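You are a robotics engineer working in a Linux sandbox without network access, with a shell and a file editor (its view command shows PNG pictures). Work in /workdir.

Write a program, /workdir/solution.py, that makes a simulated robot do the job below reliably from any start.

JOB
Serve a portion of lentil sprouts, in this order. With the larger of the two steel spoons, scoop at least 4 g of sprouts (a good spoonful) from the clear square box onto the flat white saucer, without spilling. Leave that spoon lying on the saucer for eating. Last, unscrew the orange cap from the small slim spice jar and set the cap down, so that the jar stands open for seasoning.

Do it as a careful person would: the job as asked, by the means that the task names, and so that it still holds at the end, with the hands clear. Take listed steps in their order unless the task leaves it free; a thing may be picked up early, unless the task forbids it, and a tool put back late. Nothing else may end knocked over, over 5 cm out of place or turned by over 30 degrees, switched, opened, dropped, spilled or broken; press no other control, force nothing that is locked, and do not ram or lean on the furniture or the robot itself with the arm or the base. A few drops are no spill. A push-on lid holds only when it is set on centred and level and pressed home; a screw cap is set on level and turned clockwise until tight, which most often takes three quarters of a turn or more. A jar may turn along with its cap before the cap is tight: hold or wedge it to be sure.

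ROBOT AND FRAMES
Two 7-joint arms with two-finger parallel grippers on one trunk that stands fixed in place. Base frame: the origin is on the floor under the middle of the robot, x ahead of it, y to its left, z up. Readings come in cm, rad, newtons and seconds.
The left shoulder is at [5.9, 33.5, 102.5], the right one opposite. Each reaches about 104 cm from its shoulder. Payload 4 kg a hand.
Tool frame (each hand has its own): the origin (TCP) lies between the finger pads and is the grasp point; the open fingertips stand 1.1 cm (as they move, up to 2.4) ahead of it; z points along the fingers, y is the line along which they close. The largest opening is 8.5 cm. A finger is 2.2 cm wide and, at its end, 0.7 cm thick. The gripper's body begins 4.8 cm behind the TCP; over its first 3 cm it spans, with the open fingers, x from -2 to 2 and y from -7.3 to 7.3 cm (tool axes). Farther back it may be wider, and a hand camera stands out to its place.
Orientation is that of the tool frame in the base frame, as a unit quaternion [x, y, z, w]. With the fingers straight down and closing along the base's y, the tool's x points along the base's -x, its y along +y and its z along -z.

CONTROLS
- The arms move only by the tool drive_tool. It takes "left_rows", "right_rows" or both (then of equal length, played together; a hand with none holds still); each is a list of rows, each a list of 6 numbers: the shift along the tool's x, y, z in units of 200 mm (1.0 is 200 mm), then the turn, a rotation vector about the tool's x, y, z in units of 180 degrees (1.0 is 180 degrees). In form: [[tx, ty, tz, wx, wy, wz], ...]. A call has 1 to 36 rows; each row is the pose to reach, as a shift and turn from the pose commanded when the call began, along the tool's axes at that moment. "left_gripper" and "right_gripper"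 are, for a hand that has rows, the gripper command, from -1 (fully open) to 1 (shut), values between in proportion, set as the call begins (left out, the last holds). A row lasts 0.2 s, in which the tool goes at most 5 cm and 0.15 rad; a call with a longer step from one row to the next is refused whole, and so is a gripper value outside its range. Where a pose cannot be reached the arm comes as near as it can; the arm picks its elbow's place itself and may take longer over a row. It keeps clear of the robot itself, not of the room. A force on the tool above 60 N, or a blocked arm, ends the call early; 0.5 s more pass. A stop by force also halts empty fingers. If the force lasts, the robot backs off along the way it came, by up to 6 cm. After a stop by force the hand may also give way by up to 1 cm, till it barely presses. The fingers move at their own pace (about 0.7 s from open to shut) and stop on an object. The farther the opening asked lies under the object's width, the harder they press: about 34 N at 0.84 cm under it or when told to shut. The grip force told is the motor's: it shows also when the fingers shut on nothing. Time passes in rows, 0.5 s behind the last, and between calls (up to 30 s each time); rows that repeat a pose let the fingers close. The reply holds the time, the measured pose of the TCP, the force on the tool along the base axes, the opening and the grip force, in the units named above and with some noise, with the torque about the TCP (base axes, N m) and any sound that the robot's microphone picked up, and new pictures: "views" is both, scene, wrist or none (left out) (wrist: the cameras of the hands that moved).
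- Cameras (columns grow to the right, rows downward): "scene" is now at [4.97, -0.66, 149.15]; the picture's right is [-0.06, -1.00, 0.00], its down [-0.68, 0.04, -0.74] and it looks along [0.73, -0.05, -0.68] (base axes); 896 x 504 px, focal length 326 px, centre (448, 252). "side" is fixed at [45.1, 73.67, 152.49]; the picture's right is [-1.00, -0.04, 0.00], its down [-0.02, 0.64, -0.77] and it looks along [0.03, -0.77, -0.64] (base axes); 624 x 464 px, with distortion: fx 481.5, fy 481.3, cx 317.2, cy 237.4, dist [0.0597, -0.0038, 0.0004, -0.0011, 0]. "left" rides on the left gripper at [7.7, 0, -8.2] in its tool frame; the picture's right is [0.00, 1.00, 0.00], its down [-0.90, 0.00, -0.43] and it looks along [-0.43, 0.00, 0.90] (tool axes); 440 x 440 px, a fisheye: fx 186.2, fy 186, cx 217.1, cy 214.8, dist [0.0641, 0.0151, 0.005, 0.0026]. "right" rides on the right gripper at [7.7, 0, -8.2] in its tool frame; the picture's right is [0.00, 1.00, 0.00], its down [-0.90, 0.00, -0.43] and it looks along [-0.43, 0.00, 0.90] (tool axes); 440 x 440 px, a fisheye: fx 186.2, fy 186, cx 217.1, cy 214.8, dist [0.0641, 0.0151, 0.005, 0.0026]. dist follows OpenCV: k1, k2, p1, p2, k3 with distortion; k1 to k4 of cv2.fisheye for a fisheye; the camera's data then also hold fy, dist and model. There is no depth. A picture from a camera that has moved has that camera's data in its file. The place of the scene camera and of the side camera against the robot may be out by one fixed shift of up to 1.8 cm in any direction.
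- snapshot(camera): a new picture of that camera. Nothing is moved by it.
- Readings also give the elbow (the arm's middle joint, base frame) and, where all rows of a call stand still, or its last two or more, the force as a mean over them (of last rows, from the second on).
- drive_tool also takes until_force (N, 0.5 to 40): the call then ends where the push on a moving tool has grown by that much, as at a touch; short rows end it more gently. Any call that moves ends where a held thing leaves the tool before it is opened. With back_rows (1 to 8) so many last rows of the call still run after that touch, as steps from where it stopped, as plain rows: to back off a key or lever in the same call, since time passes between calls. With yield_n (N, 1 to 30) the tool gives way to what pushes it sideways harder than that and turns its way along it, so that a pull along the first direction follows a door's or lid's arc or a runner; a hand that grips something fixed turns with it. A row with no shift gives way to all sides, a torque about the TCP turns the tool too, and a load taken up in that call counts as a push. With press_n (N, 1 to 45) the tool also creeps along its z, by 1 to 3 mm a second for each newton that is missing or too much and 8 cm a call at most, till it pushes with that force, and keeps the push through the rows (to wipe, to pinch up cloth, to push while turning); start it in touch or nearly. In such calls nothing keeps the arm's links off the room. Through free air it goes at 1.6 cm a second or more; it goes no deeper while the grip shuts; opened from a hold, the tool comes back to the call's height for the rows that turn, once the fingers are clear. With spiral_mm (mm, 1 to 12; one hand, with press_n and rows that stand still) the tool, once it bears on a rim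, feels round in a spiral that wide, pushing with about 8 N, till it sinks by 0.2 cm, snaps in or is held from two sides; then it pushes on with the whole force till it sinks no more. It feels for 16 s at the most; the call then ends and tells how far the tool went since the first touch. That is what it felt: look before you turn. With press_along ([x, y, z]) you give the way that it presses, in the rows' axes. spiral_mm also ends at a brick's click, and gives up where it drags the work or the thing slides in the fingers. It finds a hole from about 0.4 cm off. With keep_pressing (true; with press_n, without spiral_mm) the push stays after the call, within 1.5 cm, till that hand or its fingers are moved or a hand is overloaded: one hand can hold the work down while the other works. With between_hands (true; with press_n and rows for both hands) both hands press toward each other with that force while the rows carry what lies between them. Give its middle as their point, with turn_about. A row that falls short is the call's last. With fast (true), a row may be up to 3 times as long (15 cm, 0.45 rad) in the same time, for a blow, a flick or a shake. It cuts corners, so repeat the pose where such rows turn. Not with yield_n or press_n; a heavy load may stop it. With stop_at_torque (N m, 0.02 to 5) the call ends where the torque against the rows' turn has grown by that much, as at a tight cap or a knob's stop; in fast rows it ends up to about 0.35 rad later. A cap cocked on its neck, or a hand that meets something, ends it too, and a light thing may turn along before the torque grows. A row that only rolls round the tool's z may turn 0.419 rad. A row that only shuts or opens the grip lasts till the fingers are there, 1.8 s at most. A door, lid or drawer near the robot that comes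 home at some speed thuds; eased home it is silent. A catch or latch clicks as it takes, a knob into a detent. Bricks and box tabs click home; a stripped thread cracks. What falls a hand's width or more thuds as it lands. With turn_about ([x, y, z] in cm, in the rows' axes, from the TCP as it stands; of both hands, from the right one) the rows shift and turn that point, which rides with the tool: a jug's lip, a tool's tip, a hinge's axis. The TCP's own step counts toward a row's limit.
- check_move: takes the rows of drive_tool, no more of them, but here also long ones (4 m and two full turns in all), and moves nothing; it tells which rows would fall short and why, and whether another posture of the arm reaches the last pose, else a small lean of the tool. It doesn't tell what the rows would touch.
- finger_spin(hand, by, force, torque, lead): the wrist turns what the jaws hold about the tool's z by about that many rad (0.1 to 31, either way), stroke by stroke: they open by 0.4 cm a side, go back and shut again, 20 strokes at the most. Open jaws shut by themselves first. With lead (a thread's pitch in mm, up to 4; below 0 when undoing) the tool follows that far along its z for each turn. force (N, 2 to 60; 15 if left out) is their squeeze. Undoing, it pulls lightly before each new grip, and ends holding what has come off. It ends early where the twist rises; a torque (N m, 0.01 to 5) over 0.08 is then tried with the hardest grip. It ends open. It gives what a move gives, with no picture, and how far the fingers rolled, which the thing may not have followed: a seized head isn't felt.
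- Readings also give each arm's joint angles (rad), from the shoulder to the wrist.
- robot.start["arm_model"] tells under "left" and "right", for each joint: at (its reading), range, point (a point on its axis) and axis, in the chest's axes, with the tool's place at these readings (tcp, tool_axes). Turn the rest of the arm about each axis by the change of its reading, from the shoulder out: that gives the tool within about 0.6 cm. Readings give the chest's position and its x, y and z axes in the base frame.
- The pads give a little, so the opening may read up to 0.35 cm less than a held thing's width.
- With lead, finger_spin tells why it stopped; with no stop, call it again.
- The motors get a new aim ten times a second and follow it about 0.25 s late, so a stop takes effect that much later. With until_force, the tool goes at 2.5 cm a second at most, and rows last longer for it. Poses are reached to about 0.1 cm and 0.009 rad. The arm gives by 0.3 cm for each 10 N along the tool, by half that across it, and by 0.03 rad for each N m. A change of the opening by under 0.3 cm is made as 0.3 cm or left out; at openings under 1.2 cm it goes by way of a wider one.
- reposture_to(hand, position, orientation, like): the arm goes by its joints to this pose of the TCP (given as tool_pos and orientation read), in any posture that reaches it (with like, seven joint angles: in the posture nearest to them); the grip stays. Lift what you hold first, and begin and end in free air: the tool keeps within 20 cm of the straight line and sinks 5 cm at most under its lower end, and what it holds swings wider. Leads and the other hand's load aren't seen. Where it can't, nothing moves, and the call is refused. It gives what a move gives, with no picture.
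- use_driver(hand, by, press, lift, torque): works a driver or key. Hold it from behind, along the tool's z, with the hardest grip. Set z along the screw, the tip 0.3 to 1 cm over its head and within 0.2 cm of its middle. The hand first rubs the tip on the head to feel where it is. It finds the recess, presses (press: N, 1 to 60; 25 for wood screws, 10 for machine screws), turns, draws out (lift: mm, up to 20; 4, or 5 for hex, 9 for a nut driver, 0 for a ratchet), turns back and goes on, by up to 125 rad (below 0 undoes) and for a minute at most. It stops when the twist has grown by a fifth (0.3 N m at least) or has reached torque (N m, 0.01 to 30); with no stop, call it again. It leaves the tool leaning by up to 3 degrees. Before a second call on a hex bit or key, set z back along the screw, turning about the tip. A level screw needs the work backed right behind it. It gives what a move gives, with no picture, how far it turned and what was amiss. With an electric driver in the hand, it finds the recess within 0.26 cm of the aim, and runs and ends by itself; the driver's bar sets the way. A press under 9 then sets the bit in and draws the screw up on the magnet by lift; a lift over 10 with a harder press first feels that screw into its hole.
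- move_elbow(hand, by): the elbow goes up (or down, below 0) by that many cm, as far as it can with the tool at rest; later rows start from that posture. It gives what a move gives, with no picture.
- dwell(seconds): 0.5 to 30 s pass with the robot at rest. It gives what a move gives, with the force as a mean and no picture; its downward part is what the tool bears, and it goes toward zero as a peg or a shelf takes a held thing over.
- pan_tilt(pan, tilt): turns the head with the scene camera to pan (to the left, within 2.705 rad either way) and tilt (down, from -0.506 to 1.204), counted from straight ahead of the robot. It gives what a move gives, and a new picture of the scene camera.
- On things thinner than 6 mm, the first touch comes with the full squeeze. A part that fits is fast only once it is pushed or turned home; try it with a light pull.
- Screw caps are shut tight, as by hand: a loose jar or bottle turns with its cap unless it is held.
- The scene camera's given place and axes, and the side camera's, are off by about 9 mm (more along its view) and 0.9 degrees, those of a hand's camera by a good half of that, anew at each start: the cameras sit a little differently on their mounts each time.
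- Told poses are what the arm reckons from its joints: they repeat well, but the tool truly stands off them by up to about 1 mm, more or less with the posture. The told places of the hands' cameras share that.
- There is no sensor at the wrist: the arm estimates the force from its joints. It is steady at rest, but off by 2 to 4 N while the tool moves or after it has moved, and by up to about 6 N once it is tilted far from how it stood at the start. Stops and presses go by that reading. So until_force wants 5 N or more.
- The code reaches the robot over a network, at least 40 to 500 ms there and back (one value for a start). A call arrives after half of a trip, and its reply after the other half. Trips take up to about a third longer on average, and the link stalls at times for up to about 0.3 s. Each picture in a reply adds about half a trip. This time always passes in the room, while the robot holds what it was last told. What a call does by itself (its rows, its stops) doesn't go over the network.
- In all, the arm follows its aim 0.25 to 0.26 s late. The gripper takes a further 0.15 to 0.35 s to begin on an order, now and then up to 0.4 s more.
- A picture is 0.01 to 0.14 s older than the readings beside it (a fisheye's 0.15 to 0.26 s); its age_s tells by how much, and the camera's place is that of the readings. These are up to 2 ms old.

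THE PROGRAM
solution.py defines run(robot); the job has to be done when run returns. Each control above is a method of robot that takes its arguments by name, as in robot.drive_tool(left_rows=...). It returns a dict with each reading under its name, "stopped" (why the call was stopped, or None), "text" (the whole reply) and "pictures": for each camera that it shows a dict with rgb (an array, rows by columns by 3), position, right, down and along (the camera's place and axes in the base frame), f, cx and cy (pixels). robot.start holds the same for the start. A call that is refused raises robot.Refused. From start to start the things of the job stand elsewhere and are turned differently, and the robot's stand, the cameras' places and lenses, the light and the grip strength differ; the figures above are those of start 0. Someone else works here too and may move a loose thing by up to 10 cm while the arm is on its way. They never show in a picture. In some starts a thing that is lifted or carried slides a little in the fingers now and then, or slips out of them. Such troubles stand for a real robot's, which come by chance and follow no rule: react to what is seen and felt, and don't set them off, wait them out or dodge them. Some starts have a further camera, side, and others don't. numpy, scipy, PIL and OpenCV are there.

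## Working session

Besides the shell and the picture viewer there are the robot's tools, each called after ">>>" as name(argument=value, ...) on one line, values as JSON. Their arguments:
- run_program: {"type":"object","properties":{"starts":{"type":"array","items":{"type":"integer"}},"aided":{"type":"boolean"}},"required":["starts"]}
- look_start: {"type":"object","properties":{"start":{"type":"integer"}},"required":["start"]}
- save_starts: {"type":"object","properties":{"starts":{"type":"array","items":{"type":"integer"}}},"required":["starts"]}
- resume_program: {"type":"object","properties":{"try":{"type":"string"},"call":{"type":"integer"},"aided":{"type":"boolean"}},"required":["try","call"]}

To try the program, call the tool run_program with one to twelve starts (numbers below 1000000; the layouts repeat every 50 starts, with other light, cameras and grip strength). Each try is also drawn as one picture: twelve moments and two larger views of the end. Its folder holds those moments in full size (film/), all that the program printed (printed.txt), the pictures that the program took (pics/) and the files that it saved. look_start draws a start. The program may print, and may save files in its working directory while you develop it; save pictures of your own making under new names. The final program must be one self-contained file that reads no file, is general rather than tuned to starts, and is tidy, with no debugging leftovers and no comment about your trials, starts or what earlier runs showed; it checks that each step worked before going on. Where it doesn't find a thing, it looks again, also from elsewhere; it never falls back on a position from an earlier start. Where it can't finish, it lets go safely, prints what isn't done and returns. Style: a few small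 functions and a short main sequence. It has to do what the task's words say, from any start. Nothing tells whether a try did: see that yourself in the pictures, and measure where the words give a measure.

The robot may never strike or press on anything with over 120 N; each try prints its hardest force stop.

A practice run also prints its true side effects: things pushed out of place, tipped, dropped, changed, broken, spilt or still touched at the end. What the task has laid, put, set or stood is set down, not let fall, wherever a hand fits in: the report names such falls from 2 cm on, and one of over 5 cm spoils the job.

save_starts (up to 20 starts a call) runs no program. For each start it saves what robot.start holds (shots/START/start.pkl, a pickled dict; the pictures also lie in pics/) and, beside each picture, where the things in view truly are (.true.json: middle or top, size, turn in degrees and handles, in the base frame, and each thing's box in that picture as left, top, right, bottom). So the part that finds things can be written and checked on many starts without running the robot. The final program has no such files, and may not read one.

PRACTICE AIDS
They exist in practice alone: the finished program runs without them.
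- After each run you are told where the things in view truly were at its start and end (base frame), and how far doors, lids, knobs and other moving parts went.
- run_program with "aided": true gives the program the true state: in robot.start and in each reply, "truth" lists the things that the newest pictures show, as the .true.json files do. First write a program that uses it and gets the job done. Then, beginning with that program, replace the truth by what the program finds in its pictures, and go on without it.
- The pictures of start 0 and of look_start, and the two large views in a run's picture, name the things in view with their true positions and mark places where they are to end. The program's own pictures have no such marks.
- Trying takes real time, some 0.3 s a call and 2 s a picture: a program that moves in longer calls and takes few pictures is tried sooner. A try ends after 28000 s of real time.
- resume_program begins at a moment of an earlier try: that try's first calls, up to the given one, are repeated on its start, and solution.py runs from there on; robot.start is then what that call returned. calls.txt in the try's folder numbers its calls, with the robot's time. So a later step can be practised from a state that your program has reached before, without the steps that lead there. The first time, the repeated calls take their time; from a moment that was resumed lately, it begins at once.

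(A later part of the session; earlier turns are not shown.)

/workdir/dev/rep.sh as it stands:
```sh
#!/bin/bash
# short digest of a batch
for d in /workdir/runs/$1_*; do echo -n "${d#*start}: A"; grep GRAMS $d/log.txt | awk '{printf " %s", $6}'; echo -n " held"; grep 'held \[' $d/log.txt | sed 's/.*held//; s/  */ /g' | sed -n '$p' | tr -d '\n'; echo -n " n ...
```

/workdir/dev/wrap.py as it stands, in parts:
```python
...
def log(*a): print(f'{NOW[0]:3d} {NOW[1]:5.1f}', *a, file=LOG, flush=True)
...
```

>>> run_program(starts=[4,13,33,10,9,11,12,14,15,16,17,18], aided=true)

```text
start 4: the program ran to its end; ended at 665 s after 310 calls; force stops 0; side effects: none; picture: runs/020_start4/film.png
truly, at the start (base frame, cm): spoon middle [47.0, -28.8, 90.9], turned 153.0 degrees; sprout box middle [51.0, -7.1, 93.3], turned -90.0 degrees; saucer middle [46.9, 15.7, 90.9], turned 61.0 degrees; spice jar middle [66.5, -8.5, 95.0], turned 179.0 degrees; lid middle [66.5, -8.5, 99.4], turned 179.0 degrees; tumbler middle [70.0, 34.9, 94.6], turned -90.0 degrees; oil bottle middle [83.4, 24.3, 99.6], turned -70.0 degrees
truly, at the end (base frame, cm): spoon middle [43.5, 16.7, 92.2], turned 20.0 degrees; sprout box middle [51.0, -7.1, 93.3], turned -90.0 degrees; saucer middle [46.9, 15.7, 90.9], turned 61.0 degrees; spice jar middle [66.2, -8.7, 95.0], turned 172.0 degrees; lid middle [42.1, 37.6, 90.9], turned 94.0 degrees; kitchen scale tare button middle [63.9, -43.7, 91.9], slid to -0.0 (shut 0.0, open 0.2)
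truly, parts that move: kitchen scale tare button slides from 0 (shut) to 2 (open) mm: -0 at the start, -0 to -0 on the way, -0 at the end; mill head turns from 0 (shut) to 360 (open) degrees: 0 at the start, 0 to 0 on the way, 0 at the end; top counter drawer slides from 0 (shut) to 475 (open) mm: 0 at the start, 0 to 0 on the way, 0 at the end; dial turns from 0 (shut) to 355 (open) degrees: 0 at the start, 0 to 0 on the way, 0 at the end; second counter drawer slides from 0 (shut) to 475 (open) mm: 0 at the start, 0 to 0 on the way, 0 at the end
Trouble: the right hand has lost what it held
Trouble: the controller broke the call off; the robot may have moved
Trouble: the controller broke the call off; the robot may have moved
Trouble: the right hand was stopped: out of reach
Trouble: the cap is off, but cap and jar were not both seen to be set down
Trouble: the cap is off, but cap and jar were not both seen to be set down
Trouble: the cap is off, but cap and jar were not both seen to be set down
Trouble: the cap is off, but cap and jar were not both seen to be set down
Not done: the sprouts are served, but the jar does not stand open with its cap set down.

start 13: the program ran to its end; ended at 121 s after 79 calls; force stops 0; side effects: spilled 6 ml or g; something was spilt; picture: runs/020_start13/film.png
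truly, at the start (base frame, cm): spoon middle [50.2, -8.1, 90.9], turned -171.0 degrees; sprout box middle [43.5, 7.3, 93.3], turned 174.0 degrees; saucer middle [47.7, 30.7, 90.9], turned 6.0 degrees; spice jar middle [62.9, 18.0, 95.0], turned -16.0 degrees; lid middle [62.9, 18.0, 99.4], turned -16.0 degrees
truly, at the end (base frame, cm): spoon middle [46.6, -5.6, 90.9], turned -175.0 degrees; sprout box middle [43.3, 7.6, 93.3], turned 174.0 degrees; saucer middle [47.7, 30.7, 90.9], turned 6.0 degrees; spice jar middle [62.9, 18.0, 95.0], turned -16.0 degrees; lid middle [62.9, 18.0, 99.4], turned -16.0 degrees; tumbler middle [59.6, 45.0, 94.6], turned -90.0 degrees; teaspoon middle [57.6, 55.0, 90.7], turned 10.0 degrees; kitchen scale middle [67.5, -38.2, 90.9], turned -90.0 degrees; kitchen scale tare button middle [58.9, -43.7, 91.9], slid to -0.0 (shut 0.0, open 0.2); mill head middle [68.6, 61.0, 102.1], turned to 0.0 degrees (shut 0.0, open 360.0); bottle cap middle [78.4, 24.3, 108.6], turned -70.0 degrees; oil bottle middle [78.4, 24.3, 99.6], turned -70.0 degrees; top counter drawer middle [52.7, 53.0, 77.8], slid to 0.0 (shut 0.0, open 47.5); box lid middle [90.0, -13.0, 90.5], turned -90.0 degrees; pepper mill middle [68.6, 61.0, 95.1], turned -90.0 degrees
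truly, parts that move: mill head turns from 0 (shut) to 360 (open) degrees: 0 at the start, 0 to 0 on the way, 0 at the end; top counter drawer slides from 0 (shut) to 475 (open) mm: 0 at the start, 0 to 0 on the way, 0 at the end; kitchen scale tare button slides from 0 (shut) to 2 (open) mm: -0 at the start, -0 to -0 on the way, -0 at the end; dial turns from 0 (shut) to 355 (open) degrees: 0 at the start, 0 to 0 on the way, 0 at the end; kettle switch turns from 0 (shut) to 14 (open) degrees: 0 at the start, 0 to 0 on the way, 0 at the end
Trouble: the controller broke the call off; the robot may have moved
The hands cannot be cleared: the right hand was stopped: out of reach
Not done: the sprouts are not served with the spoon on the saucer, and the jar is shut.

start 33: the program ran to its end; ended at 230 s after 132 calls; force stops 0; side effects: none; picture: runs/020_start33/film.png
truly, at the start (base frame, cm): spoon middle [39.4, -34.8, 90.9], turned -174.0 degrees; sprout box middle [46.0, -3.5, 93.3], turned -90.0 degrees; saucer middle [46.0, 15.5, 90.9], turned -90.0 degrees; spice jar middle [66.5, 3.2, 95.0], turned 20.0 degrees; lid middle [66.5, 3.2, 99.4], turned 20.0 degrees; kitchen scale tare button middle [58.9, -38.7, 91.9], slid to -0.0 (shut 0.0, open 0.2)
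truly, at the end (base frame, cm): spoon middle [41.1, 15.7, 91.8], turned 19.0 degrees; sprout box middle [46.0, -3.5, 93.3], turned -90.0 degrees; saucer middle [46.0, 15.5, 90.9], turned -90.0 degrees; spice jar middle [66.4, 3.2, 95.0], turned 21.0 degrees; lid middle [40.1, 37.7, 90.9], turned -46.0 degrees; box lid middle [90.0, -8.0, 90.5], turned -90.0 degrees; kitchen scale middle [67.5, -33.2, 90.9], turned -90.0 degrees; bottle cap middle [78.4, 29.3, 108.6], turned -70.0 degrees; oil bottle middle [78.4, 29.3, 99.6], turned -70.0 degrees; kitchen scale tare button middle [58.9, -38.7, 91.9], slid to -0.0 (shut 0.0, open 0.2); jar lid middle [95.0, -28.5, 97.4], turned -90.0 degrees; lentil jar middle [95.0, -28.5, 93.9], turned -90.0 degrees; teaspoon middle [63.0, 48.5, 90.7], turned 10.0 degrees; tumbler middle [65.0, 38.5, 94.6], turned -90.0 degrees; top counter drawer middle [52.7, 58.0, 77.8], slid to 0.0 (shut 0.0, open 47.5)
truly, parts that move: kitchen scale tare button slides from 0 (shut) to 2 (open) mm: -0 at the start, -0 to -0 on the way, -0 at the end; top counter drawer slides from 0 (shut) to 475 (open) mm: 0 at the start, 0 to 0 on the way, 0 at the end; mill head turns from 0 (shut) to 360 (open) degrees: 0 at the start, 0 to 0 on the way, 0 at the end; kettle switch turns from 0 (shut) to 14 (open) degrees: 0 at the start, 0 to 0 on the way, 0 at the end; dial turns from 0 (shut) to 355 (open) degrees: 0 at the start, 0 to 0 on the way, 0 at the end; kettle lid turns from 0 (shut) to 82 (open) degrees: -0 at the start, -0 to -0 on the way, -0 at the end; right bowl cupboard door turns from 0 (shut) to 108 (open) degrees: 0 at the start, 0 to 0 on the way, 0 at the end; second counter drawer slides from 0 (shut) to 475 (open) mm: 0 at the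 start, 0 to 0 on the way, 0 at the end

start 10: the program ran to its end; ended at 456 s after 298 calls; force stops 0; side effects: none; picture: runs/020_start10/film.png
truly, at the start (base frame, cm): spoon middle [76.8, -22.8, 90.9], turned -102.0 degrees; sprout box middle [50.5, -6.7, 93.3], turned 86.0 degrees; saucer middle [47.5, 19.5, 90.9], turned 136.0 degrees; spice jar middle [78.8, 23.0, 95.0], turned 51.0 degrees; kitchen scale tare button middle [68.9, -48.7, 91.9], slid to -0.0 (shut 0.0, open 0.2)
truly, at the end (base frame, cm): spoon middle [43.9, 20.0, 92.2], turned 24.0 degrees; sprout box middle [50.5, -6.7, 93.3], turned 86.0 degrees; saucer middle [47.5, 19.5, 90.9], turned 136.0 degrees; spice jar middle [79.0, 22.8, 95.0], turned 58.0 degrees; bottle cap middle [88.4, 19.3, 108.6], turned -70.0 degrees; oil bottle middle [88.4, 19.3, 99.6], turned -70.0 degrees; tumbler middle [75.0, 33.6, 94.6], turned -90.0 degrees; lid middle [46.0, 40.2, 90.9], turned -9.0 degrees; lemon middle [101.3, 29.7, 95.8], turned -10.0 degrees; fruit dish middle [102.5, 26.3, 93.8], turned -90.0 degrees; lemon middle [105.5, 24.3, 95.8], turned 50.0 degrees; teaspoon middle [73.0, 43.6, 90.7], turned 10.0 degrees; mill head middle [84.0, 49.6, 102.1], turned to 0.0 degrees (shut 0.0, open 360.0); pepper mill middle [84.0, 49.6, 95.1], turned -90.0 degrees; box lid middle [100.0, -18.0, 90.5], turned -90.0 degrees
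truly, parts that move: kitchen scale tare button slides from 0 (shut) to 2 (open) mm: -0 at the start, -0 to -0 on the way, -0 at the end; mill head turns from 0 (shut) to 360 (open) degrees: 0 at the start, 0 to 0 on the way, 0 at the end; top counter drawer slides from 0 (shut) to 475 (open) mm: 0 at the start, 0 to 0 on the way, 0 at the end; dial turns from 0 (shut) to 355 (open) degrees: 0 at the start, 0 to 0 on the way, 0 at the end; second counter drawer slides from 0 (shut) to 475 (open) mm: 0 at the start, 0 to 0 on the way, 0 at the end
Trouble: the controller broke the call off; the robot may have moved
Trouble: the hand does not get to the spoon

start 9: the program ran to its end; ended at 594 s after 311 calls; force stops 0; side effects: spilled 7 ml or g; something was spilt; picture: runs/020_start9/film.png
truly, at the start (base frame, cm): spoon middle [42.2, -37.8, 90.9], turned 69.0 degrees; sprout box middle [46.5, -2.6, 93.3], turned -119.0 degrees; saucer middle [46.0, 18.7, 90.9], turned -90.0 degrees; spice jar middle [70.7, -2.3, 95.0], turned 93.0 degrees; kitchen scale tare button middle [58.9, -38.7, 91.9], slid to -0.0 (shut 0.0, open 0.2); kitchen scale middle [67.5, -33.2, 90.9], turned -90.0 degrees; lid middle [70.7, -2.3, 99.4], turned 93.0 degrees
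truly, at the end (base frame, cm): spoon middle [41.2, 19.2, 91.9], turned 20.0 degrees; sprout box middle [45.7, -3.3, 93.3], turned -119.0 degrees; saucer middle [46.0, 18.7, 90.9], turned -90.0 degrees; spice jar middle [70.2, -2.5, 95.0], turned 106.0 degrees; lid middle [39.9, 38.0, 90.9], turned 50.0 degrees; kitchen scale middle [67.5, -33.2, 90.9], turned -90.0 degrees; box lid middle [90.0, -8.0, 90.5], turned -90.0 degrees; kitchen scale tare button middle [58.9, -38.7, 91.9], slid to -0.0 (shut 0.0, open 0.2); jar lid middle [95.0, -28.5, 97.4], turned -90.0 degrees; lentil jar middle [95.0, -28.5, 93.9], turned -90.0 degrees; bottle cap middle [78.4, 29.3, 108.6], turned -70.0 degrees; dial middle [90.0, -40.0, 94.8], turned to 0.0 degrees (shut 0.0, open 355.0); tumbler middle [65.0, 41.7, 94.6], turned -90.0 degrees; cupboard lamp switch rocker middle [108.4, -8.0, 114.3], turned to -7.0 degrees (shut -7.0, open 7.0); teaspoon middle [63.0, 51.7, 90.7], turned 10.0 degrees; oil bottle middle [78.4, 29.3, 99.6], turned -70.0 degrees
truly, parts that move: kitchen scale tare button slides from 0 (shut) to 2 (open) mm: -0 at the start, -0 to -0 on the way, -0 at the end; top counter drawer slides from 0 (shut) to 475 (open) mm: 0 at the start, 0 to 0 on the way, 0 at the end; mill head turns from 0 (shut) to 360 (open) degrees: 0 at the start, 0 to 0 on the way, 0 at the end; kettle switch turns from 0 (shut) to 14 (open) degrees: 0 at the start, 0 to 0 on the way, 0 at the end; dial turns from 0 (shut) to 355 (open) degrees: 0 at the start, 0 to 0 on the way, 0 at the end; kettle lid turns from 0 (shut) to 82 (open) degrees: -0 at the start, -0 to -0 on the way, -0 at the end; right bowl cupboard door turns from 0 (shut) to 108 (open) degrees: 0 at the start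, 0 to 0 on the way, 0 at the end; cupboard lamp switch rocker turns from -7 (shut) to 7 (open) degrees: -7 at the start, -7 to -7 on the way, -7 at the end
Trouble: the controller broke the call off; the robot may have moved
Trouble: the right hand has lost what it held
Trouble: the controller broke the call off; the robot may have moved
Trouble: the cap is not seen in front of the hand that holds the jar

start 11: the program ran to its end; ended at 229 s after 126 calls; force stops 0; side effects: none; picture: runs/020_start11/film.png
truly, at the start (base frame, cm): spoon middle [52.6, -20.7, 90.9], turned 39.0 degrees; sprout box middle [57.4, -1.5, 93.3], turned 90.0 degrees; saucer middle [51.8, 20.0, 90.9], turned -87.0 degrees; spice jar middle [73.9, -2.1, 95.0], turned -117.0 degrees; lid middle [73.9, -2.1, 99.4], turned -117.0 degrees; tumbler middle [75.0, 39.1, 94.6], turned -90.0 degrees
truly, at the end (base frame, cm): spoon middle [47.2, 20.2, 91.9], turned 16.0 degrees; sprout box middle [57.4, -1.5, 93.3], turned 90.0 degrees; saucer middle [51.8, 20.0, 90.9], turned -87.0 degrees; spice jar middle [73.9, -2.1, 95.0], turned -117.0 degrees; lid middle [46.0, 40.0, 90.9], turned 161.0 degrees; box lid middle [100.0, -13.0, 90.5], turned -90.0 degrees; kitchen scale middle [77.5, -38.2, 90.9], turned -90.0 degrees; bottle cap middle [88.4, 24.3, 108.6], turned -70.0 degrees; kitchen scale tare button middle [68.9, -43.7, 91.9], slid to -0.0 (shut 0.0, open 0.2); oil bottle middle [88.4, 24.3, 99.6], turned -70.0 degrees; jar lid middle [105.0, -33.5, 97.4], turned -90.0 degrees; lentil jar middle [105.0, -33.5, 93.9], turned -90.0 degrees; cupboard lamp switch rocker middle [118.4, -13.0, 114.3], turned to -7.0 degrees (shut -7.0, open 7.0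)
truly, parts that move: top counter drawer slides from 0 (shut) to 475 (open) mm: 0 at the start, 0 to 0 on the way, 0 at the end; mill head turns from 0 (shut) to 360 (open) degrees: 0 at the start, 0 to 0 on the way, 0 at the end; kitchen scale tare button slides from 0 (shut) to 2 (open) mm: -0 at the start, -0 to -0 on the way, -0 at the end; right bowl cupboard door turns from 0 (shut) to 108 (open) degrees: 0 at the start, 0 to 0 on the way, 0 at the end; dial turns from 0 (shut) to 355 (open) degrees: 0 at the start, 0 to 0 on the way, 0 at the end; second counter drawer slides from 0 (shut) to 475 (open) mm: 0 at the start, 0 to 0 on the way, 0 at the end; cupboard lamp switch rocker turns from -7 (shut) to 7 (open) degrees: -7 at the start, -7 to -7 on the way, -7 at the end

start 12: the program ran to its end; ended at 356 s after 199 calls; force stops 0; side effects: none; picture: runs/020_start12/film.png
truly, at the start (base frame, cm): spoon middle [37.3, -21.8, 90.9], turned -36.0 degrees; sprout box middle [48.0, 3.4, 93.3], turned -170.0 degrees; saucer middle [46.5, 26.2, 90.9], turned 79.0 degrees; spice jar middle [66.7, 13.6, 95.0], turned 54.0 degrees; kitchen scale tare button middle [58.9, -43.7, 91.9], slid to -0.0 (shut 0.0, open 0.2); kitchen scale middle [67.5, -38.2, 90.9], turned -90.0 degrees; lid middle [66.7, 13.6, 99.4], turned 54.0 degrees
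truly, at the end (base frame, cm): spoon middle [42.0, 25.9, 91.9], turned 24.0 degrees; sprout box middle [48.0, 3.4, 93.3], turned -170.0 degrees; saucer middle [46.5, 26.2, 90.9], turned 79.0 degrees; spice jar middle [67.0, 13.7, 95.0], turned 53.0 degrees; bottle cap middle [78.4, 24.3, 108.6], turned -70.0 degrees; oil bottle middle [78.4, 24.3, 99.6], turned -70.0 degrees; lid middle [38.1, 37.9, 90.9], turned -28.0 degrees; box lid middle [90.0, -13.0, 90.5], turned -90.0 degrees; tumbler middle [65.0, 37.9, 94.6], turned -90.0 degrees; fruit dish middle [92.5, 31.3, 93.8], turned -90.0 degrees; lemon middle [95.5, 29.3, 95.8], turned 50.0 degrees; lemon middle [91.3, 34.7, 95.8], turned -10.0 degrees; teaspoon middle [63.0, 47.9, 90.7], turned 10.0 degrees; top counter drawer middle [52.7, 53.0, 77.8], slid to 0.0 (shut 0.0, open 47.5)
truly, parts that move: kitchen scale tare button slides from 0 (shut) to 2 (open) mm: -0 at the start, -0 to -0 on the way, -0 at the end; top counter drawer slides from 0 (shut) to 475 (open) mm: 0 at the start, 0 to 0 on the way, 0 at the end; mill head turns from 0 (shut) to 360 (open) degrees: 0 at the start, 0 to 0 on the way, 0 at the end; kettle switch turns from 0 (shut) to 14 (open) degrees: 0 at the start, 0 to 0 on the way, 0 at the end; dial turns from 0 (shut) to 355 (open) degrees: 0 at the start, 0 to 0 on the way, 0 at the end; second counter drawer slides from 0 (shut) to 475 (open) mm: 0 at the start, 0 to 0 on the way, 0 at the end
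Trouble: the controller broke the call off; the robot may have moved

start 14: the program ran to its end; ended at 442 s after 243 calls; force stops 0; side effects: something was spilt; picture: runs/020_start14/film.png
truly, at the start (base frame, cm): spoon middle [71.6, -18.4, 90.9], turned -14.0 degrees; sprout box middle [51.0, 1.9, 93.3], turned 178.0 degrees; saucer middle [46.3, 24.1, 90.9], turned -87.0 degrees; spice jar middle [83.1, 15.3, 95.0], turned 58.0 degrees
truly, at the end (base frame, cm): spoon middle [46.0, 22.8, 92.7], turned -6.0 degrees; sprout box middle [51.0, 1.9, 93.3], turned 178.0 degrees; saucer middle [46.3, 24.1, 90.9], turned -87.0 degrees; spice jar middle [83.1, 15.3, 95.0], turned 58.0 degrees
truly, parts that move: mill head turns from 0 (shut) to 360 (open) degrees: 0 at the start, 0 to 0 on the way, 0 at the end; top counter drawer slides from 0 (shut) to 475 (open) mm: 0 at the start, 0 to 0 on the way, 0 at the end; kitchen scale tare button slides from 0 (shut) to 2 (open) mm: -0 at the start, -0 to -0 on the way, -0 at the end; dial turns from 0 (shut) to 355 (open) degrees: 0 at the start, 0 to 0 on the way, 0 at the end
Trouble: the controller broke the call off; the robot may have moved
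Trouble: the spoon is not seen where it was put
Trouble: the hand finds no way to take the spoon
Trouble: the hand finds no way to take the spoon
Trouble: the hand finds no way to take the spoon
Not done: the sprouts are not served with the spoon on the saucer, and the jar is shut.

start 15: the program ran to its end; ended at 226 s after 120 calls; force stops 0; side effects: spilled 10 ml or g; scale was pushed out of place; scale is still touched; something was spilt; picture: runs/020_start15/film.png
truly, at the start (base frame, cm): spoon middle [58.0, -15.8, 90.9], turned -145.0 degrees; sprout box middle [45.8, 1.9, 93.3], turned -86.0 degrees; saucer middle [44.8, 28.7, 90.9], turned -175.0 degrees; spice jar middle [72.1, 2.0, 95.0], turned 178.0 degrees; lid middle [72.1, 2.0, 99.4], turned 178.0 degrees; bottle cap middle [78.4, 29.3, 108.6], turned -70.0 degrees; tumbler middle [65.0, 43.1, 94.6], turned -90.0 degrees; oil bottle middle [78.4, 29.3, 99.6], turned -70.0 degrees
truly, at the end (base frame, cm): spoon middle [63.6, -21.9, 90.9], turned 29.0 degrees; sprout box middle [45.8, 1.9, 93.3], turned -86.0 degrees; saucer middle [44.8, 28.7, 90.9], turned -175.0 degrees; spice jar middle [72.1, 2.0, 95.0], turned 178.0 degrees; kitchen scale middle [67.5, -32.7, 92.6], turned -90.0 degrees; kitchen scale tare button middle [58.9, -37.8, 95.1], slid to -0.0 (shut 0.0, open 0.2); lid middle [72.1, 2.0, 99.4], turned 178.0 degrees; cereal bowl middle [66.0, -53.0, 93.4], turned -90.0 degrees; box lid middle [90.0, -8.0, 90.5], turned -90.0 degrees; dial middle [90.0, -40.0, 94.8], turned to 0.0 degrees (shut 0.0, open 355.0); kitchen timer middle [90.0, -40.0, 91.7], turned -90.0 degrees; lentil jar middle [95.0, -28.5, 93.9], turned -90.0 degrees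; jar lid middle [95.0, -28.5, 97.4], turned -90.0 degrees; kettle switch middle [79.7, -60.4, 93.8], turned to 0.0 degrees (shut 0.0, open 14.0); tumbler middle [65.0, 43.1, 94.6], turned -90.0 degrees; teaspoon middle [63.0, 53.1, 90.7], turned 10.0 degrees
truly, parts that move: top counter drawer slides from 0 (shut) to 475 (open) mm: 0 at the start, 0 to 0 on the way, 0 at the end; kitchen scale tare button slides from 0 (shut) to 2 (open) mm: -0 at the start, -0 to -0 on the way, -0 at the end; mill head turns from 0 (shut) to 360 (open) degrees: 0 at the start, 0 to 0 on the way, 0 at the end; kettle switch turns from 0 (shut) to 14 (open) degrees: 0 at the start, 0 to 0 on the way, 0 at the end; dial turns from 0 (shut) to 355 (open) degrees: 0 at the start, 0 to 0 on the way, 0 at the end; kettle lid turns from 0 (shut) to 82 (open) degrees: -0 at the start, -0 to -0 on the way, -0 at the end
Trouble: the controller broke the call off; the robot may have moved
t['centre'])) > 0.25: log('MOVED', t['name'], old['centre'], t['centre'], t['yaw'])
                                                                                                                                                                                               ~^^^^^^^
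KeyError: 'yaw'

start 16: the program ran to its end; ended at 447 s after 268 calls; force stops 0; side effects: none; picture: runs/020_start16/film.png
truly, at the start (base frame, cm): spoon middle [61.6, -14.2, 90.9], turned -123.0 degrees; sprout box middle [43.2, 10.8, 93.3], turned -98.0 degrees; saucer middle [45.0, 33.2, 90.9], turned 3.0 degrees; spice jar middle [65.8, 17.3, 95.0], turned 8.0 degrees; lid middle [65.8, 17.3, 99.4], turned 8.0 degrees; bottle cap middle [83.4, 29.3, 108.6], turned -70.0 degrees
truly, at the end (base frame, cm): spoon middle [40.3, 32.6, 91.8], turned 24.0 degrees; sprout box middle [43.2, 10.8, 93.3], turned -98.0 degrees; saucer middle [45.0, 33.2, 90.9], turned 3.0 degrees; spice jar middle [65.8, 17.3, 95.0], turned 8.0 degrees; bottle cap middle [83.4, 29.3, 108.6], turned -70.0 degrees; lid middle [50.3, 50.0, 90.9], turned -58.0 degrees; oil bottle middle [83.4, 29.3, 99.6], turned -70.0 degrees; box lid middle [95.0, -8.0, 90.5], turned -90.0 degrees
truly, parts that move: kitchen scale tare button slides from 0 (shut) to 2 (open) mm: -0 at the start, -0 to -0 on the way, -0 at the end; top counter drawer slides from 0 (shut) to 475 (open) mm: 0 at the start, 0 to 0 on the way, 0 at the end; mill head turns from 0 (shut) to 360 (open) degrees: 0 at the start, 0 to 0 on the way, 0 at the end; kettle switch turns from 0 (shut) to 14 (open) degrees: 0 at the start, 0 to 0 on the way, 0 at the end; dial turns from 0 (shut) to 355 (open) degrees: 0 at the start, 0 to 0 on the way, 0 at the end; second counter drawer slides from 0 (shut) to 475 (open) mm: 0 at the start, 0 to 0 on the way, 0 at the end; third counter drawer slides from 0 (shut) to 475 (open) mm: 0 at the start, 0 to 0 on the way, 0 at the end
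Trouble: the controller broke the call off; the robot may have moved
Trouble: the controller broke the call off; the robot may have moved

start 17: the program ran to its end; ended at 478 s after 277 calls; force stops 0; side effects: spilled 3 ml or g; something was spilt; picture: runs/020_start17/film.png
truly, at the start (base frame, cm): spoon middle [63.0, -14.9, 90.9], turned 88.0 degrees; sprout box middle [46.0, 6.2, 93.3], turned -90.0 degrees; saucer middle [42.0, 27.2, 90.9], turned 110.0 degrees; spice jar middle [64.1, 23.5, 95.0], turned -111.0 degrees; lid middle [64.1, 23.5, 99.4], turned -111.0 degrees; kitchen scale middle [67.5, -38.2, 90.9], turned -90.0 degrees; kitchen scale tare button middle [58.9, -43.7, 91.9], slid to -0.0 (shut 0.0, open 0.2)
truly, at the end (base frame, cm): spoon middle [38.4, 27.6, 92.2], turned 28.0 degrees; sprout box middle [46.0, 6.2, 93.3], turned -90.0 degrees; saucer middle [42.0, 27.2, 90.9], turned 110.0 degrees; spice jar middle [64.2, 23.5, 95.0], turned -108.0 degrees; bottle cap middle [78.4, 24.3, 108.6], turned -70.0 degrees; oil bottle middle [78.4, 24.3, 99.6], turned -70.0 degrees; lid middle [46.0, 49.8, 90.9], turned 169.0 degrees; lemon middle [91.3, 34.7, 95.8], turned -10.0 degrees; fruit dish middle [92.5, 31.3, 93.8], turned -90.0 degrees; tumbler middle [65.0, 48.2, 94.6], turned -90.0 degrees; lemon middle [95.5, 29.3, 95.8], turned 50.0 degrees; top counter drawer middle [52.7, 53.0, 77.8], slid to 0.0 (shut 0.0, open 47.5); box lid middle [90.0, -13.0, 90.5], turned -90.0 degrees; teaspoon middle [63.0, 58.2, 90.7], turned 10.0 degrees
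truly, parts that move: kitchen scale tare button slides from 0 (shut) to 2 (open) mm: -0 at the start, -0 to -0 on the way, -0 at the end; top counter drawer slides from 0 (shut) to 475 (open) mm: 0 at the start, 0 to 0 on the way, 0 at the end; mill head turns from 0 (shut) to 360 (open) degrees: 0 at the start, 0 to 0 on the way, 0 at the end; kettle switch turns from 0 (shut) to 14 (open) degrees: 0 at the start, 0 to 0 on the way, 0 at the end; dial turns from 0 (shut) to 355 (open) degrees: 0 at the start, 0 to 0 on the way, 0 at the end; second counter drawer slides from 0 (shut) to 475 (open) mm: 0 at the start, 0 to 0 on the way, 0 at the end; third counter drawer slides from 0 (shut) to 475 (open) mm: 0 at the start, 0 to 0 on the way, 0 at the end
Trouble: the controller broke the call off; the robot may have moved
Trouble: the controller broke the call off; the robot may have moved
Trouble: the right hand has lost what it held

start 18: the program ran to its end; ended at 421 s after 254 calls; force stops 0; side effects: spilled 6 ml or g; spoon was dropped, not set down; something was spilt; picture: runs/020_start18/film.png
truly, at the start (base frame, cm): spoon middle [56.0, -32.3, 90.9], turned -55.0 degrees; sprout box middle [56.0, -2.1, 93.3], turned -90.0 degrees; saucer middle [57.3, 17.6, 90.9], turned 83.0 degrees; spice jar middle [83.3, 19.5, 95.0], turned 94.0 degrees
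truly, at the end (base frame, cm): spoon middle [47.9, -15.7, 90.9], turned -8.0 degrees; sprout box middle [56.0, -2.1, 93.3], turned -90.0 degrees; saucer middle [57.3, 17.6, 90.9], turned 83.0 degrees; spice jar middle [83.3, 19.5, 95.0], turned 94.0 degrees
truly, parts that move: mill head turns from 0 (shut) to 360 (open) degrees: 0 at the start, 0 to 0 on the way, 0 at the end; top counter drawer slides from 0 (shut) to 475 (open) mm: 0 at the start, 0 to 0 on the way, 0 at the end; kitchen scale tare button slides from 0 (shut) to 2 (open) mm: -0 at the start, -0 to -0 on the way, -0 at the end; right bowl cupboard door turns from 0 (shut) to 108 (open) degrees: 0 at the start, 0 to 0 on the way, 0 at the end
Trouble: the right hand has lost what it held
Trouble: the right hand has lost what it held
Trouble: the controller broke the call off; the robot may have moved
Trouble: the controller broke the call off; the robot may have moved
Trouble: the right hand has lost what it held
Not done: the sprouts are not served with the spoon on the saucer, and the jar is shut.
```

```bash
cd /workdir; grep -v -E '(drive_tool|snapshot|check_move|dwell|pan_tilt)$' runs/020_start*/calls.txt | cut -c1-140 | head -20; for n in 12 13 16 17 14; do echo == $n; awk '/go l 3 .*w 8.5/ && p ~ /(LOOK|PLAN|GRAMS|INHAND|go r)/ {print pp; print p; print "   --"} {if($0 !~ /VIEW/){pp=p; p=$0}}' runs/020_start$n/log.txt | sed 's/ q \[.*\] el/ el/; s/true.*err/err/' | cut -c1-100 | head -6; done
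```

```text
== 12
 63 106.8   go r 3 [ 41.    -2.63 103.44] w 0.99 F [ 2.  1. -2.] Tz -0.04 el 138  
 64 106.8 LOOK sprout box off 0.5 err [-0.1  -0.42  0.  ] r0.92 n1 | held [ 2.32 -0.04  3.39] t42
   --
== 13
 61  95.2   go r 3 [ 36.95   0.24 103.36] w 0.97 F [ 0. -1. -1.] Tz 0.14 el 137  
 62  95.2 LOOK sprout box off 0.6 err [-0.17 -0.06  0.  ] r0.93 n1 | held [ 1.9  -0.06  2.97] t47
   --
== 16
 56  95.3   go r 3 [ 37.     3.53 103.37] w 0.99 F [ 0. -0. -1.] Tz -0.04 el 137  
 57  95.3 LOOK sprout box off 0.3 err [-0.04 -0.01  0.  ] r0.99 n1 | held [ 2.12 -0.03  3.27] t42
   --
111 187.9   go r 3 [ 37.37   3.57 103.55] w 0.96 F [ 2. -1. -0.] Tz -0.11 el 136  
112 187.9 LOOK sprout box off 0.2 err [-0.33 -0.15  0.  ] r0.98 n1 | held [ 1.89 -0.04  2.94] t42
   --
== 17
 42  75.2   go r 3 [ 39.18  -0.51 103.36] w 0.96 F [ 0.  0. -1.] Tz 0.16 el 137  
 43  75.2 LOOK sprout box off 0.3 err [-0.03 -0.36  0.  ] r0.90 n1 | held [ 1.81 -0.08  3.33] t46
   --
 97 173.0   go r 3 [ 39.21  -0.31 103.41] w 0.92 F [ 1.  0. -2.] Tz 0.15 el 133  
 98 173.0 LOOK sprout box off 0.1 err [-0.07 -0.33  0.  ] r0.98 n1 | held [ 1.3  -0.    3.04] t48
   --
== 14
 42  90.4   go r 3 [ 43.37  -3.92 103.39] w 0.94 F [-0. -2. -0.] Tz -0.11 el 137  
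 43  90.4 LOOK sprout box off 0.2 err [-0.16 -0.24  0.  ] r0.94 n1 | held [ 1.39 -0.06  3.4 ] t48
   --
```

```bash
cd /workdir && grep -c 'go . 36' runs/020_*/log.txt runs/017_*/log.txt | sed 's/runs.//; s/.log.txt//' | tr '\n' ' '; echo; for n in 12 13; do awk '/LOOK sprout box/{c++} c>=3' runs/020_start$n/log.txt | grep -v VIEW | sed -n 2,9p | sed 's/ q \[.*\] el/ el/; s/true.*err/err/' | cut -c1-130; done; grep -n -B1 -A2 dwell runs/020_start12/calls.txt | sed -n '/106/,+5p' | head -8; grep 'go r 36' runs/020_start{11,33}/log.txt | cut -c1-100; nproc; uptime
```

```text
020_start10:1 020_start11:1 020_start12:1 020_start13:0 020_start14:1 020_start15:0 020_start16:2 020_start17:1 020_start18:0 020_start33:1 020_start4:1 020_start9:1 017_start1:0 017_start10:0 017_start13:0 017_start2:0 017_start23:0 017_start28:0 017_start33:0 017_start4:0 017_start5:0 017_start6:0 017_start7:0 017_start8:0 
 44  84.4   go r 2 [ 40.97  -2.86 104.35] w 0.99 F [ 1. -0. -3.] Tz -0.09 el 136  
 44  84.4 PLAN sprout box 41 lean -13
 45  86.5   go r 5 [ 41.54  -2.63 104.3 ] w 0.99 F [ 0. -0.  0.] Tz -0.2 el 143  
 46  86.5 LOOK sprout box off 0.2 err [0.4  0.22 0.  ] r0.85 n1 | held [ 2.37 -0.05  3.35] t10
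 47  88.9   go r 5 [ 41.55  -2.47 107.12] w 0.99 F [ 1.  0. -2.] Tz -0.12 el 137  
 48  88.9 LOOK sprout box off 0.7 err [-0.21 -0.08  0.  ] r0.92 n1 | held [ 2.41 -0.01  3.37] t42
 49  90.8   go r 3 [ 40.95  -2.79 103.47] w 0.99 F [ 1. -1. -2.] Tz -0.15 el 137  
 50  90.8 LOOK sprout box off 0.8 err [0.57 0.15 0.  ] r0.99 n1 | held [ 2.32 -0.07  3.29] t42
 49  83.9   go r 2 [ 36.96   0.12 104.3 ] w 0.97 F [ 0.  0. -2.] Tz -0.2 el 137  
 49  83.9 PLAN sprout box 48 lean -18
 50  85.6   go r 5 [ 37.22   0.67 104.25] w 0.97 F [-1. -0. -0.] Tz -0.19 el 144  
 51  85.6 LOOK sprout box off 0.5 err [0.57 0.04 0.  ] r0.94 n1 | held [ 1.83 -0.04  3.13] t15
 52  87.5   go r 5 [ 37.89   0.86 106.97] w 0.97 F [-1. -0. -2.] Tz 0.06 el 136  
 53  87.5 LOOK sprout box off 1.0 err [-0.24 -0.6   0.  ] r0.81 n1 | held [1.91 0.01 3.07] t46
 54  88.9   go r 3 [ 37.     0.17 103.38] w 0.97 F [ 1.  0. -1.] Tz 0.12 el 137  
 55  88.9 LOOK sprout box off 0.7 err [ 0.26 -0.06  0.  ] r0.87 n1 | held [ 1.78 -0.02  3.01] t46
106-106 178.0 s snapshot
107-107 181.3 s drive_tool
108:108 182.6 s dwell
109-109 182.9 s snapshot
110-110 190.3 s check_move
runs/020_start11/log.txt: 52  96.5   go r 36 [ 50.61  -6.24 100.64] w 1.01 F [0. 0. 1.] Tz -0.16 q [
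runs/020_start33/log.txt: 58 106.1   go r 36 [ 39.5   -8.11 100.59] w 0.99 F [ 1.  0. -1.] Tz 0.07 q
2
 17:50:42 up  5:47,  0 users,  load average: 0.19, 0.06, 0.02
```

```bash
cd /workdir && f(){ grep -v -e VIEW -e TEXT runs/020_start$1/log.txt | awk -v t=$2 '$2>=t' | head -$3 | sed 's/ q \[.*\] el/ el/; s/true.*err/err/' | cut -c1-130; echo; }; f 13 95.2 9; f 12 106.8 9; f 16 95.3 9
```

```text
 61  95.2   go r 3 [ 36.95   0.24 103.36] w 0.97 F [ 0. -1. -1.] Tz 0.14 el 137  
 62  95.2 LOOK sprout box off 0.6 err [-0.17 -0.06  0.  ] r0.93 n1 | held [ 1.9  -0.06  2.97] t47
 64 101.8   go l 3 [ 29.98  49.98 113.95] w 8.53 F [-0. -0. -2.] Tz -0.05 el 144  
 65 102.8   go l 2 [ 29.98  49.98 113.95] w 8.53 F [-1. -0. -2.] Tz -0.06 el 144  
 67 105.8   go r 4 [ 40.01   3.93 104.68] w 0.97 F [-0.  1. -1.] Tz -0.07 el 139  
 68 110.6   go r 21 [ 49.07  -5.35 104.61] w 0.94 F [-1.  0. -1.] Tz 0.07 el 128  
 69 112.2   go r 5 [49.04 -5.38 97.65] w 0.94 F [-1. -1.  0.] Tz 0.03 el 127  
 70 116.2   go r 18 [49.06 -5.35 92.74] w 0.94 F [-2.  1.  1.] Tz 0.22 el 126 stopped in row 17 (right hand): the force on the too
 71 118.0   go r 3 [49.08 -5.38 92.72] w 2.63 F [-2. -1. -1.] Tz 0.17 el 126  

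 63 106.8   go r 3 [ 41.    -2.63 103.44] w 0.99 F [ 2.  1. -2.] Tz -0.04 el 138  
 64 106.8 LOOK sprout box off 0.5 err [-0.1  -0.42  0.  ] r0.92 n1 | held [ 2.32 -0.04  3.39] t42
 66 113.5   go l 3 [ 30.01  49.97 113.98] w 8.53 F [1. 1. 1.] Tz 0.07 el 140  
 67 114.8   go l 2 [ 30.01  49.97 113.98] w 8.53 F [1. 1. 1.] Tz 0.08 el 140  
 69 118.2   go r 4 [ 43.9   -0.58 104.64] w 0.99 F [-0.  1. -1.] Tz 0.02 el 139  
 70 122.0   go r 15 [ 34.41 -19.66 104.6 ] w 0.99 F [ 0. -1. -2.] Tz 0.01 el 144  
 71 123.8   go r 5 [ 34.34 -19.67  97.6 ] w 0.99 F [-0. -0. -2.] Tz -0.04 el 144  
 72 127.9   go r 18 [ 34.4  -19.67  92.66] w 0.99 F [ 0.  0. -1.] Tz -0.01 el 144 stopped in row 16 (right hand): the force on the
 73 129.7   go r 3 [ 34.39 -19.67  92.66] w 2.69 F [ 0. -0. -1.] Tz -0.03 el 144  

 56  95.3   go r 3 [ 37.     3.53 103.37] w 0.99 F [ 0. -0. -1.] Tz -0.04 el 137  
 57  95.3 LOOK sprout box off 0.3 err [-0.04 -0.01  0.  ] r0.99 n1 | held [ 2.12 -0.03  3.27] t42
 59 103.2   go l 3 [ 29.95  50.01 114.  ] w 8.51 F [1. 2. 2.] Tz -0.13 el 144  
 60 104.2   go l 2 [ 29.95  50.01 114.  ] w 8.51 F [1. 2. 2.] Tz -0.12 el 144  
 62 107.2   go r 4 [ 38.86   5.42 104.63] w 0.99 F [-0. -1. -1.] Tz -0.11 el 143  
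 63 110.0   go r 11 [ 56.7  -15.29 104.59] w 0.99 F [-1.  2. -1.] Tz -0.1 el 143  
 64 111.6   go r 5 [ 56.59 -15.26  97.6 ] w 0.99 F [ 0.  0. -0.] Tz -0.27 el 142  
 65 115.7   go r 18 [ 56.68 -15.24  92.66] w 0.99 F [-0. -0.  1.] Tz 0.17 el 141 stopped in row 17 (right hand): the force on the 
 66 117.3   go r 3 [ 56.6  -15.27  92.67] w 2.64 F [0. 0. 0.] Tz 0.03 el 141  
```

```bash
cd /workdir && cat > dev/lg.sh <<'E'
#!/bin/bash
# lg.sh RUNDIR from_time nlines
grep -v -e VIEW -e TEXT -e check -e SURVEY -e CAL /workdir/runs/$1/log.txt | awk -v t=$2 '$2>=t' | head -$3 | sed 's/ q \[.*\] el/ el/; s/ Tz [-0-9.]*//; s/ n[0-9]* / /; s/stopped in row/row/; s/(.* hand): the//; s/  */ /g' | cut -c1-${4:-125}
E
chmod +x dev/lg.sh; for n in 4 9 17 18; do echo == $n; grep -v -e VIEW -e TEXT runs/020_start$n/log.txt | grep -B3 'TROUBLE.*lost' | grep -v -e TROUBLE -e '^--' | sed 's/ q \[.*\] el/ el/; s/ Tz [-0-9.]*//; s/ err.*deg//; s/  */ /g' | cut -c1-105; done
```

```text
== 4
 34 79.4 LOOK spoon off 0.0 true [47.0, -28.8, 90.9] y153.0 t0 r1.00 n1 
 35 82.3 go r 3 [ 50.02 -30.47 92.66] w 0.99 F [1. 0. 3.] el 128 
 36 84.0 go r 6 [ 50.03 -30.49 99.96] w 0.0 F [ 0. -1. 1.] el 131 stopped in row 5 (right hand): the held
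== 9
 92 183.3 INHAND spoon true [42.1, -38.2, 99.8] y69.0 t4 r1.00 shift [ 0.06 -0.32 0. ]
 92 183.3 PLAN sprout box 38 lean -13
 93 186.3 go r 18 [ 40.3 -33.23 102.21] w 0.0 F [-0. -2. -1.] el 143 stopped in row 5 (right hand): the h
== 17
144 259.7 LOOK spoon off 0.1 true [63.1, -15.7, 90.9] y88.0 t0 r0.96 n1 
145 261.6 go r 3 [ 63.11 -18.82 92.66] w 0.96 F [ 1. -3. 0.] el 131 
146 262.9 go r 6 [ 63.02 -18.83 99.98] w 0.0 F [ 0. -4. -1.] el 133 stopped in row 5 (right hand): the he
== 18
 37 69.5 INHAND spoon true [56.1, -32.2, 99.8] y-55.0 t2 r0.91 shift [0.08 0.06 0. ]
 37 69.5 PLAN sprout box 32 lean -13
 38 71.8 go r 17 [ 51.47 -19.6 102.82] w 0.0 F [-1. 0. -2.] el 143 stopped in row 7 (right hand): the hel
 79 139.4 LOOK spoon off 0.1 true [54.1, -23.0, 90.9] y-26.0 t4 r0.89 n1 
 80 141.6 go r 3 [ 50.87 -21.31 92.66] w 1.0 F [0. 0. 0.] el 142 
 81 143.0 go r 6 [ 50.92 -21.29 99.45] w 0.0 F [ 1. 0. -2.] el 143 stopped in row 4 (right hand): the hel
235 407.1 INHAND spoon true [53.4, -22.0, 99.8] y-26.0 t0 r0.71 shift [-0.22 0.1 0. ]
235 407.1 PLAN sprout box 32 lean -13
236 409.4 go r 12 [ 49.16 -13.23 103.11] w 0.0 F [ 0. -1. -2.] el 144 stopped in row 6 (right hand): the 
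```

```bash
cd /workdir && t(){ grep "TROUBLE.*$2" runs/020_start$1/log.txt | head -1 | awk -v d=$3 '{print $2-d}'; }; echo 13; dev/lg.sh 020_start13 $(t 13 reach 3) 5; echo 4; dev/lg.sh 020_start4 $(t 4 reach 9) 9; echo 9; dev/lg.sh 020_start9 $(t 9 'cap is not' 22) 16 140; echo 15; tail -n 40 runs/020_start15/log.txt | grep -E '^ *[0-9]+ +[0-9.]+ ' | grep -v -e VIEW -e END| tail -9 | sed 's/ q \[.*\] el/ el/; s/ Tz [-0-9.]*//; s/  */ /g' | cut -c1-140
```

```text
13
 72 119.4 go r 4 [49.01 -5.33 96.71] w 2.63 F [-2. -1. -2.] el 127 
 73 121.3 go r 5 [ 49.09 -5.38 105.45] w 2.63 F [-2. -1. -3.] el 129 REACH
 73 121.3 TROUBLE the right hand was stopped: out of reach
 73 121.3 END {'spoon': ([46.6, -5.6, 90.9], -175.0, 4), 'sprout box': ([43.3, 7.6, 93.3], 174.0, 0), 'saucer': ([47.7, 30.7,
4
259 601.8 go r 18 [66.23 -9.43 94.38] w 4.25 F [-2. -1. 3.] el 119 row 17 force on the tool changed by as much as was asked; 
260 603.8 go r 3 [66.23 -9.43 94.39] w 5.95 F [-1. -0. 3.] el 119 
261 605.6 go r 4 [66.22 -9.4 98.39] w 5.95 F [-1. -1. 3.] el 121 
262 607.8 go r 6 [ 66.51 -16.6 103.06] w 5.95 F [-3. 0. 3.] el 122 
263 607.8 CONFIRM jar
264 610.2 go r 4 [ 66.5 -16.33 107.63] w 5.95 F [-2. -1. 2.] el 125 REACH
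264 610.2 TROUBLE the right hand was stopped: out of reach
266 614.2 go l 3 [ 29.92 49.94 113.98] w 7.28 F [-2. 0. -1.] el 144 
267 615.5 go l 2 [ 29.98 49.98 113.99] w 7.28 F [-1. 0. -2.] el 144 
9
218 440.8 go r 3 [ 39.32 18.59 104.66] w 2.29 F [ 0. -2. 1.] el 135 
219 440.8 CONFIRM spoon
220 442.6 go r 2 [ 39.28 18.63 105.9 ] w 2.29 F [ 0. -2. 1.] el 135 
220 442.6 PLAN jar 62 room 4.9
221 447.5 go r 14 [ 66.71 -9.18 103.01] w 6.01 F [-0. -0. 1.] el 132 
222 447.5 LOOK spice jar off 0.1 true [70.7, -2.3, 99.4] y93.0 t0 err [-0.18 0.07 0. ] r0.75 
223 449.8 go r 5 [68.32 -6.04 96.9 ] w 6.01 F [ 0. -4. 1.] el 128 
224 449.8 LOOK spice jar off 0.0 true [70.7, -2.3, 99.4] y93.0 t0 err [-0.14 0.1 0. ] r0.81 
225 451.8 go r 4 [70.06 -2.79 94.25] w 6.01 F [ 1. -2. 2.] el 126 
226 451.8 LOOK spice jar off 0.1 true [70.7, -2.3, 99.4] y93.0 t0 err [-0.1 0.03 0. ] r0.90 
227 454.7 go r 3 [70.08 -2.83 94.28] w 4.29 F [ 1. -2. 1.] el 126 
228 456.8 go r 6 [ 70.09 -2.74 103.27] w 3.87 F [-0. -2. -2.] el 131 
228 456.8 PLAN cap [40. 38. 92.3]
229 459.5 MOVED sprout box [46.5, -2.6, 93.3] [45.8, -3.1, 93.3] -119.0
229 459.5 go r 8 [ 51.58 5.47 103.28] w 3.87 F [ 1. -0. -3.] el 136 
230 462.7 go l 12 [ 45.96 19.96 115.93] w 6.03 F [ 1. -3. -0.] el 134 
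15
107 217.3 go r 4 [ 60.6 -23.81 101.56] w 2.84 F [-1. 2. -0.] el 141 
108 217.3 LOOK spoon off 0.2 true [63.6, -21.9, 90.9] y29.0 t4 err [ 0.1 -0.16 0. ] 0deg r0.61 n1 
108 217.3 PLAN spoon [-9.97 0. 2.63] [ 0.48 -0. -0.88] None
109 219.6 go r 2 [ 60.75 -23.64 101.51] w 2.84 F [-0. 1. -0.] el 141 
110 219.6 LOOK spoon off 0.1 true [63.6, -21.9, 90.9] y29.0 t4 err [ 0.15 -0.14 0. ] 0deg r0.54 n7 
111 222.7 go r 5 [ 60.73 -23.64 94.99] w 2.84 F [-1. 1. 1.] el 139 
112 222.7 LOOK spoon off 0.1 true [63.6, -21.9, 90.9] y29.0 t4 err [ 0.1 -0.12 0. ] -0deg r0.46 n7 
113 225.4 MOVED kitchen scale [67.5, -33.2, 90.9] [67.5, -32.7, 92.6] -90.0
113 225.4 Traceback (most recent call last):
```

```bash
cd /workdir && t(){ grep "TROUBLE.*$2" runs/020_start$1/log.txt | head -1 | awk -v d=$3 '{print $2-d}'; }; grep GRAMS runs/020_start14/log.txt; dev/lg.sh 020_start14 $(t 14 'not seen' 14) 11 150 | sed 's/true.*err/err/'; echo 10; grep -v VIEW runs/020_start10/log.txt | grep -B200 'does not get' | grep -e 'LOOK spoon' -e 'PLAN spoon' | tail -7 | sed 's/  */ /g' | cut -c1-120; dev/rep.sh 020
```

```text
116 228.3 GRAMS 4.98 area 10.0
115 228.3 go r 19 [37.43 24.48 99.52] w 0.97 F [0. 2. 0.] el 134 
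116 228.3 GRAMS 4.98 area 10.0
117 229.9 go r 3 [ 37.4 24.53 104.03] w 0.97 F [ 0. -0. 0.] el 135 
117 229.9 PLAN saucer 28 lean 21
118 231.6 go r 4 [39.8 22.86 99.95] w 0.97 F [-0. 1. 1.] el 134 
119 231.6 LOOK saucer off 0.1 err [-0.04 -0.02 0. ] r0.70 | held [1.9 0.02 3.14] t9
120 233.3 go r 3 [39.6 22.79 97.89] w 0.97 F [0. 0. 1.] el 134 
121 233.3 LOOK saucer off 0.1 err [0.05 0.03 0. ] r0.70 | held [ 1.79 -0.07 3.2 ] t9
122 236.7 go r 12 [39.71 22.86 94.89] w 0.97 F [0. 0. 2.] el 133 
123 238.4 go r 3 [39.71 22.86 94.87] w 2.42 F [-1. 1. 2.] el 133 
124 240.4 go r 6 [39.71 22.89 98.9 ] w 2.42 F [0. 1. 1.] el 134 
10
132 213.5 LOOK spoon off 0.2 true [63.4, -24.9, 90.9] y4.0 t4 err [0.53 0.01 0. ] -0deg r0.52 n7 
134 215.8 LOOK spoon off inf true [63.4, -24.9, 90.9] y4.0 t4 err [0.53 0.01 0. ] -0deg r0.35 n7 
136 218.0 LOOK spoon off 0.1 true [63.4, -24.9, 90.9] y4.0 t4 err [0.52 0.04 0. ] 0deg r0.51 n7 
136 218.0 PLAN spoon [-9.97 0. 2.63] [ 0.48 -0. -0.88] None
138 219.8 LOOK spoon off 0.4 true [63.4, -24.9, 90.9] y4.0 t4 err [0.86 0.08 0. ] -1deg r0.53 n7 
140 222.2 LOOK spoon off 1.4 true [63.4, -24.9, 90.9] y4.0 t4 err [-0.46 0.16 0. ] -3deg r0.48 n7 
142 224.2 LOOK spoon off 1.4 true [63.4, -24.9, 90.9] y4.0 t4 err [ 0.74 -0.08 0. ] 1deg r0.72 n1 
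10: A 11.3 held [1.48 0.03 3.15] t12 nudge: spoon spoon spoon spice | 0 jar 74 room 5.1 minr 0.35
11: A 12.1 held [2.4 0.13 3.22] t19 nudge: spoon spoon spoon | 0 jar 93 room 1.4 minr 0.17
12: A 10.8 held [2.09 0.1 3.11] t9 nudge: | 0 jar 90 room 2.1 minr 0.54
13: A held [ 1.9 -0.06 2.97] t47 nudge: spoon | 0 minr 0.55
14: A 10.0 held [ 1.79 -0.07 3.2 ] t9 nudge: | 0 minr 0.64
15: A held [ 1.72 -0.12 3.3 ] t44 nudge: spoon spoon | 0kitchen t['name']  minr 0.40
16: A 9.4 13.3 held [ 2.18 -0.05 3.39] t9 nudge: | 0 jar 76 room 4.3 minr 0.62
17: A 12.8 held [1.75 0.04 3.49] t13 nudge: | 0 jar 88 room 3.6 minr 0.52
18: A held [2.08 0.13 3.12] t42 nudge: | 0 minr 0.73
33: A 10.6 held [ 1.96 -0.05 3.08] t9 nudge: | 0 jar 79 room 2.5 minr 0.58
4: A 13.5 held [ 0.98 -0.03 3.16] t16 nudge: | 0 jar 90 room 0.6 minr 0.64
9: A 12.8 held [ 1.47 -0.08 3.28] t12 nudge: | 0sprout  jar 62 room 5.0 minr 0.50
```

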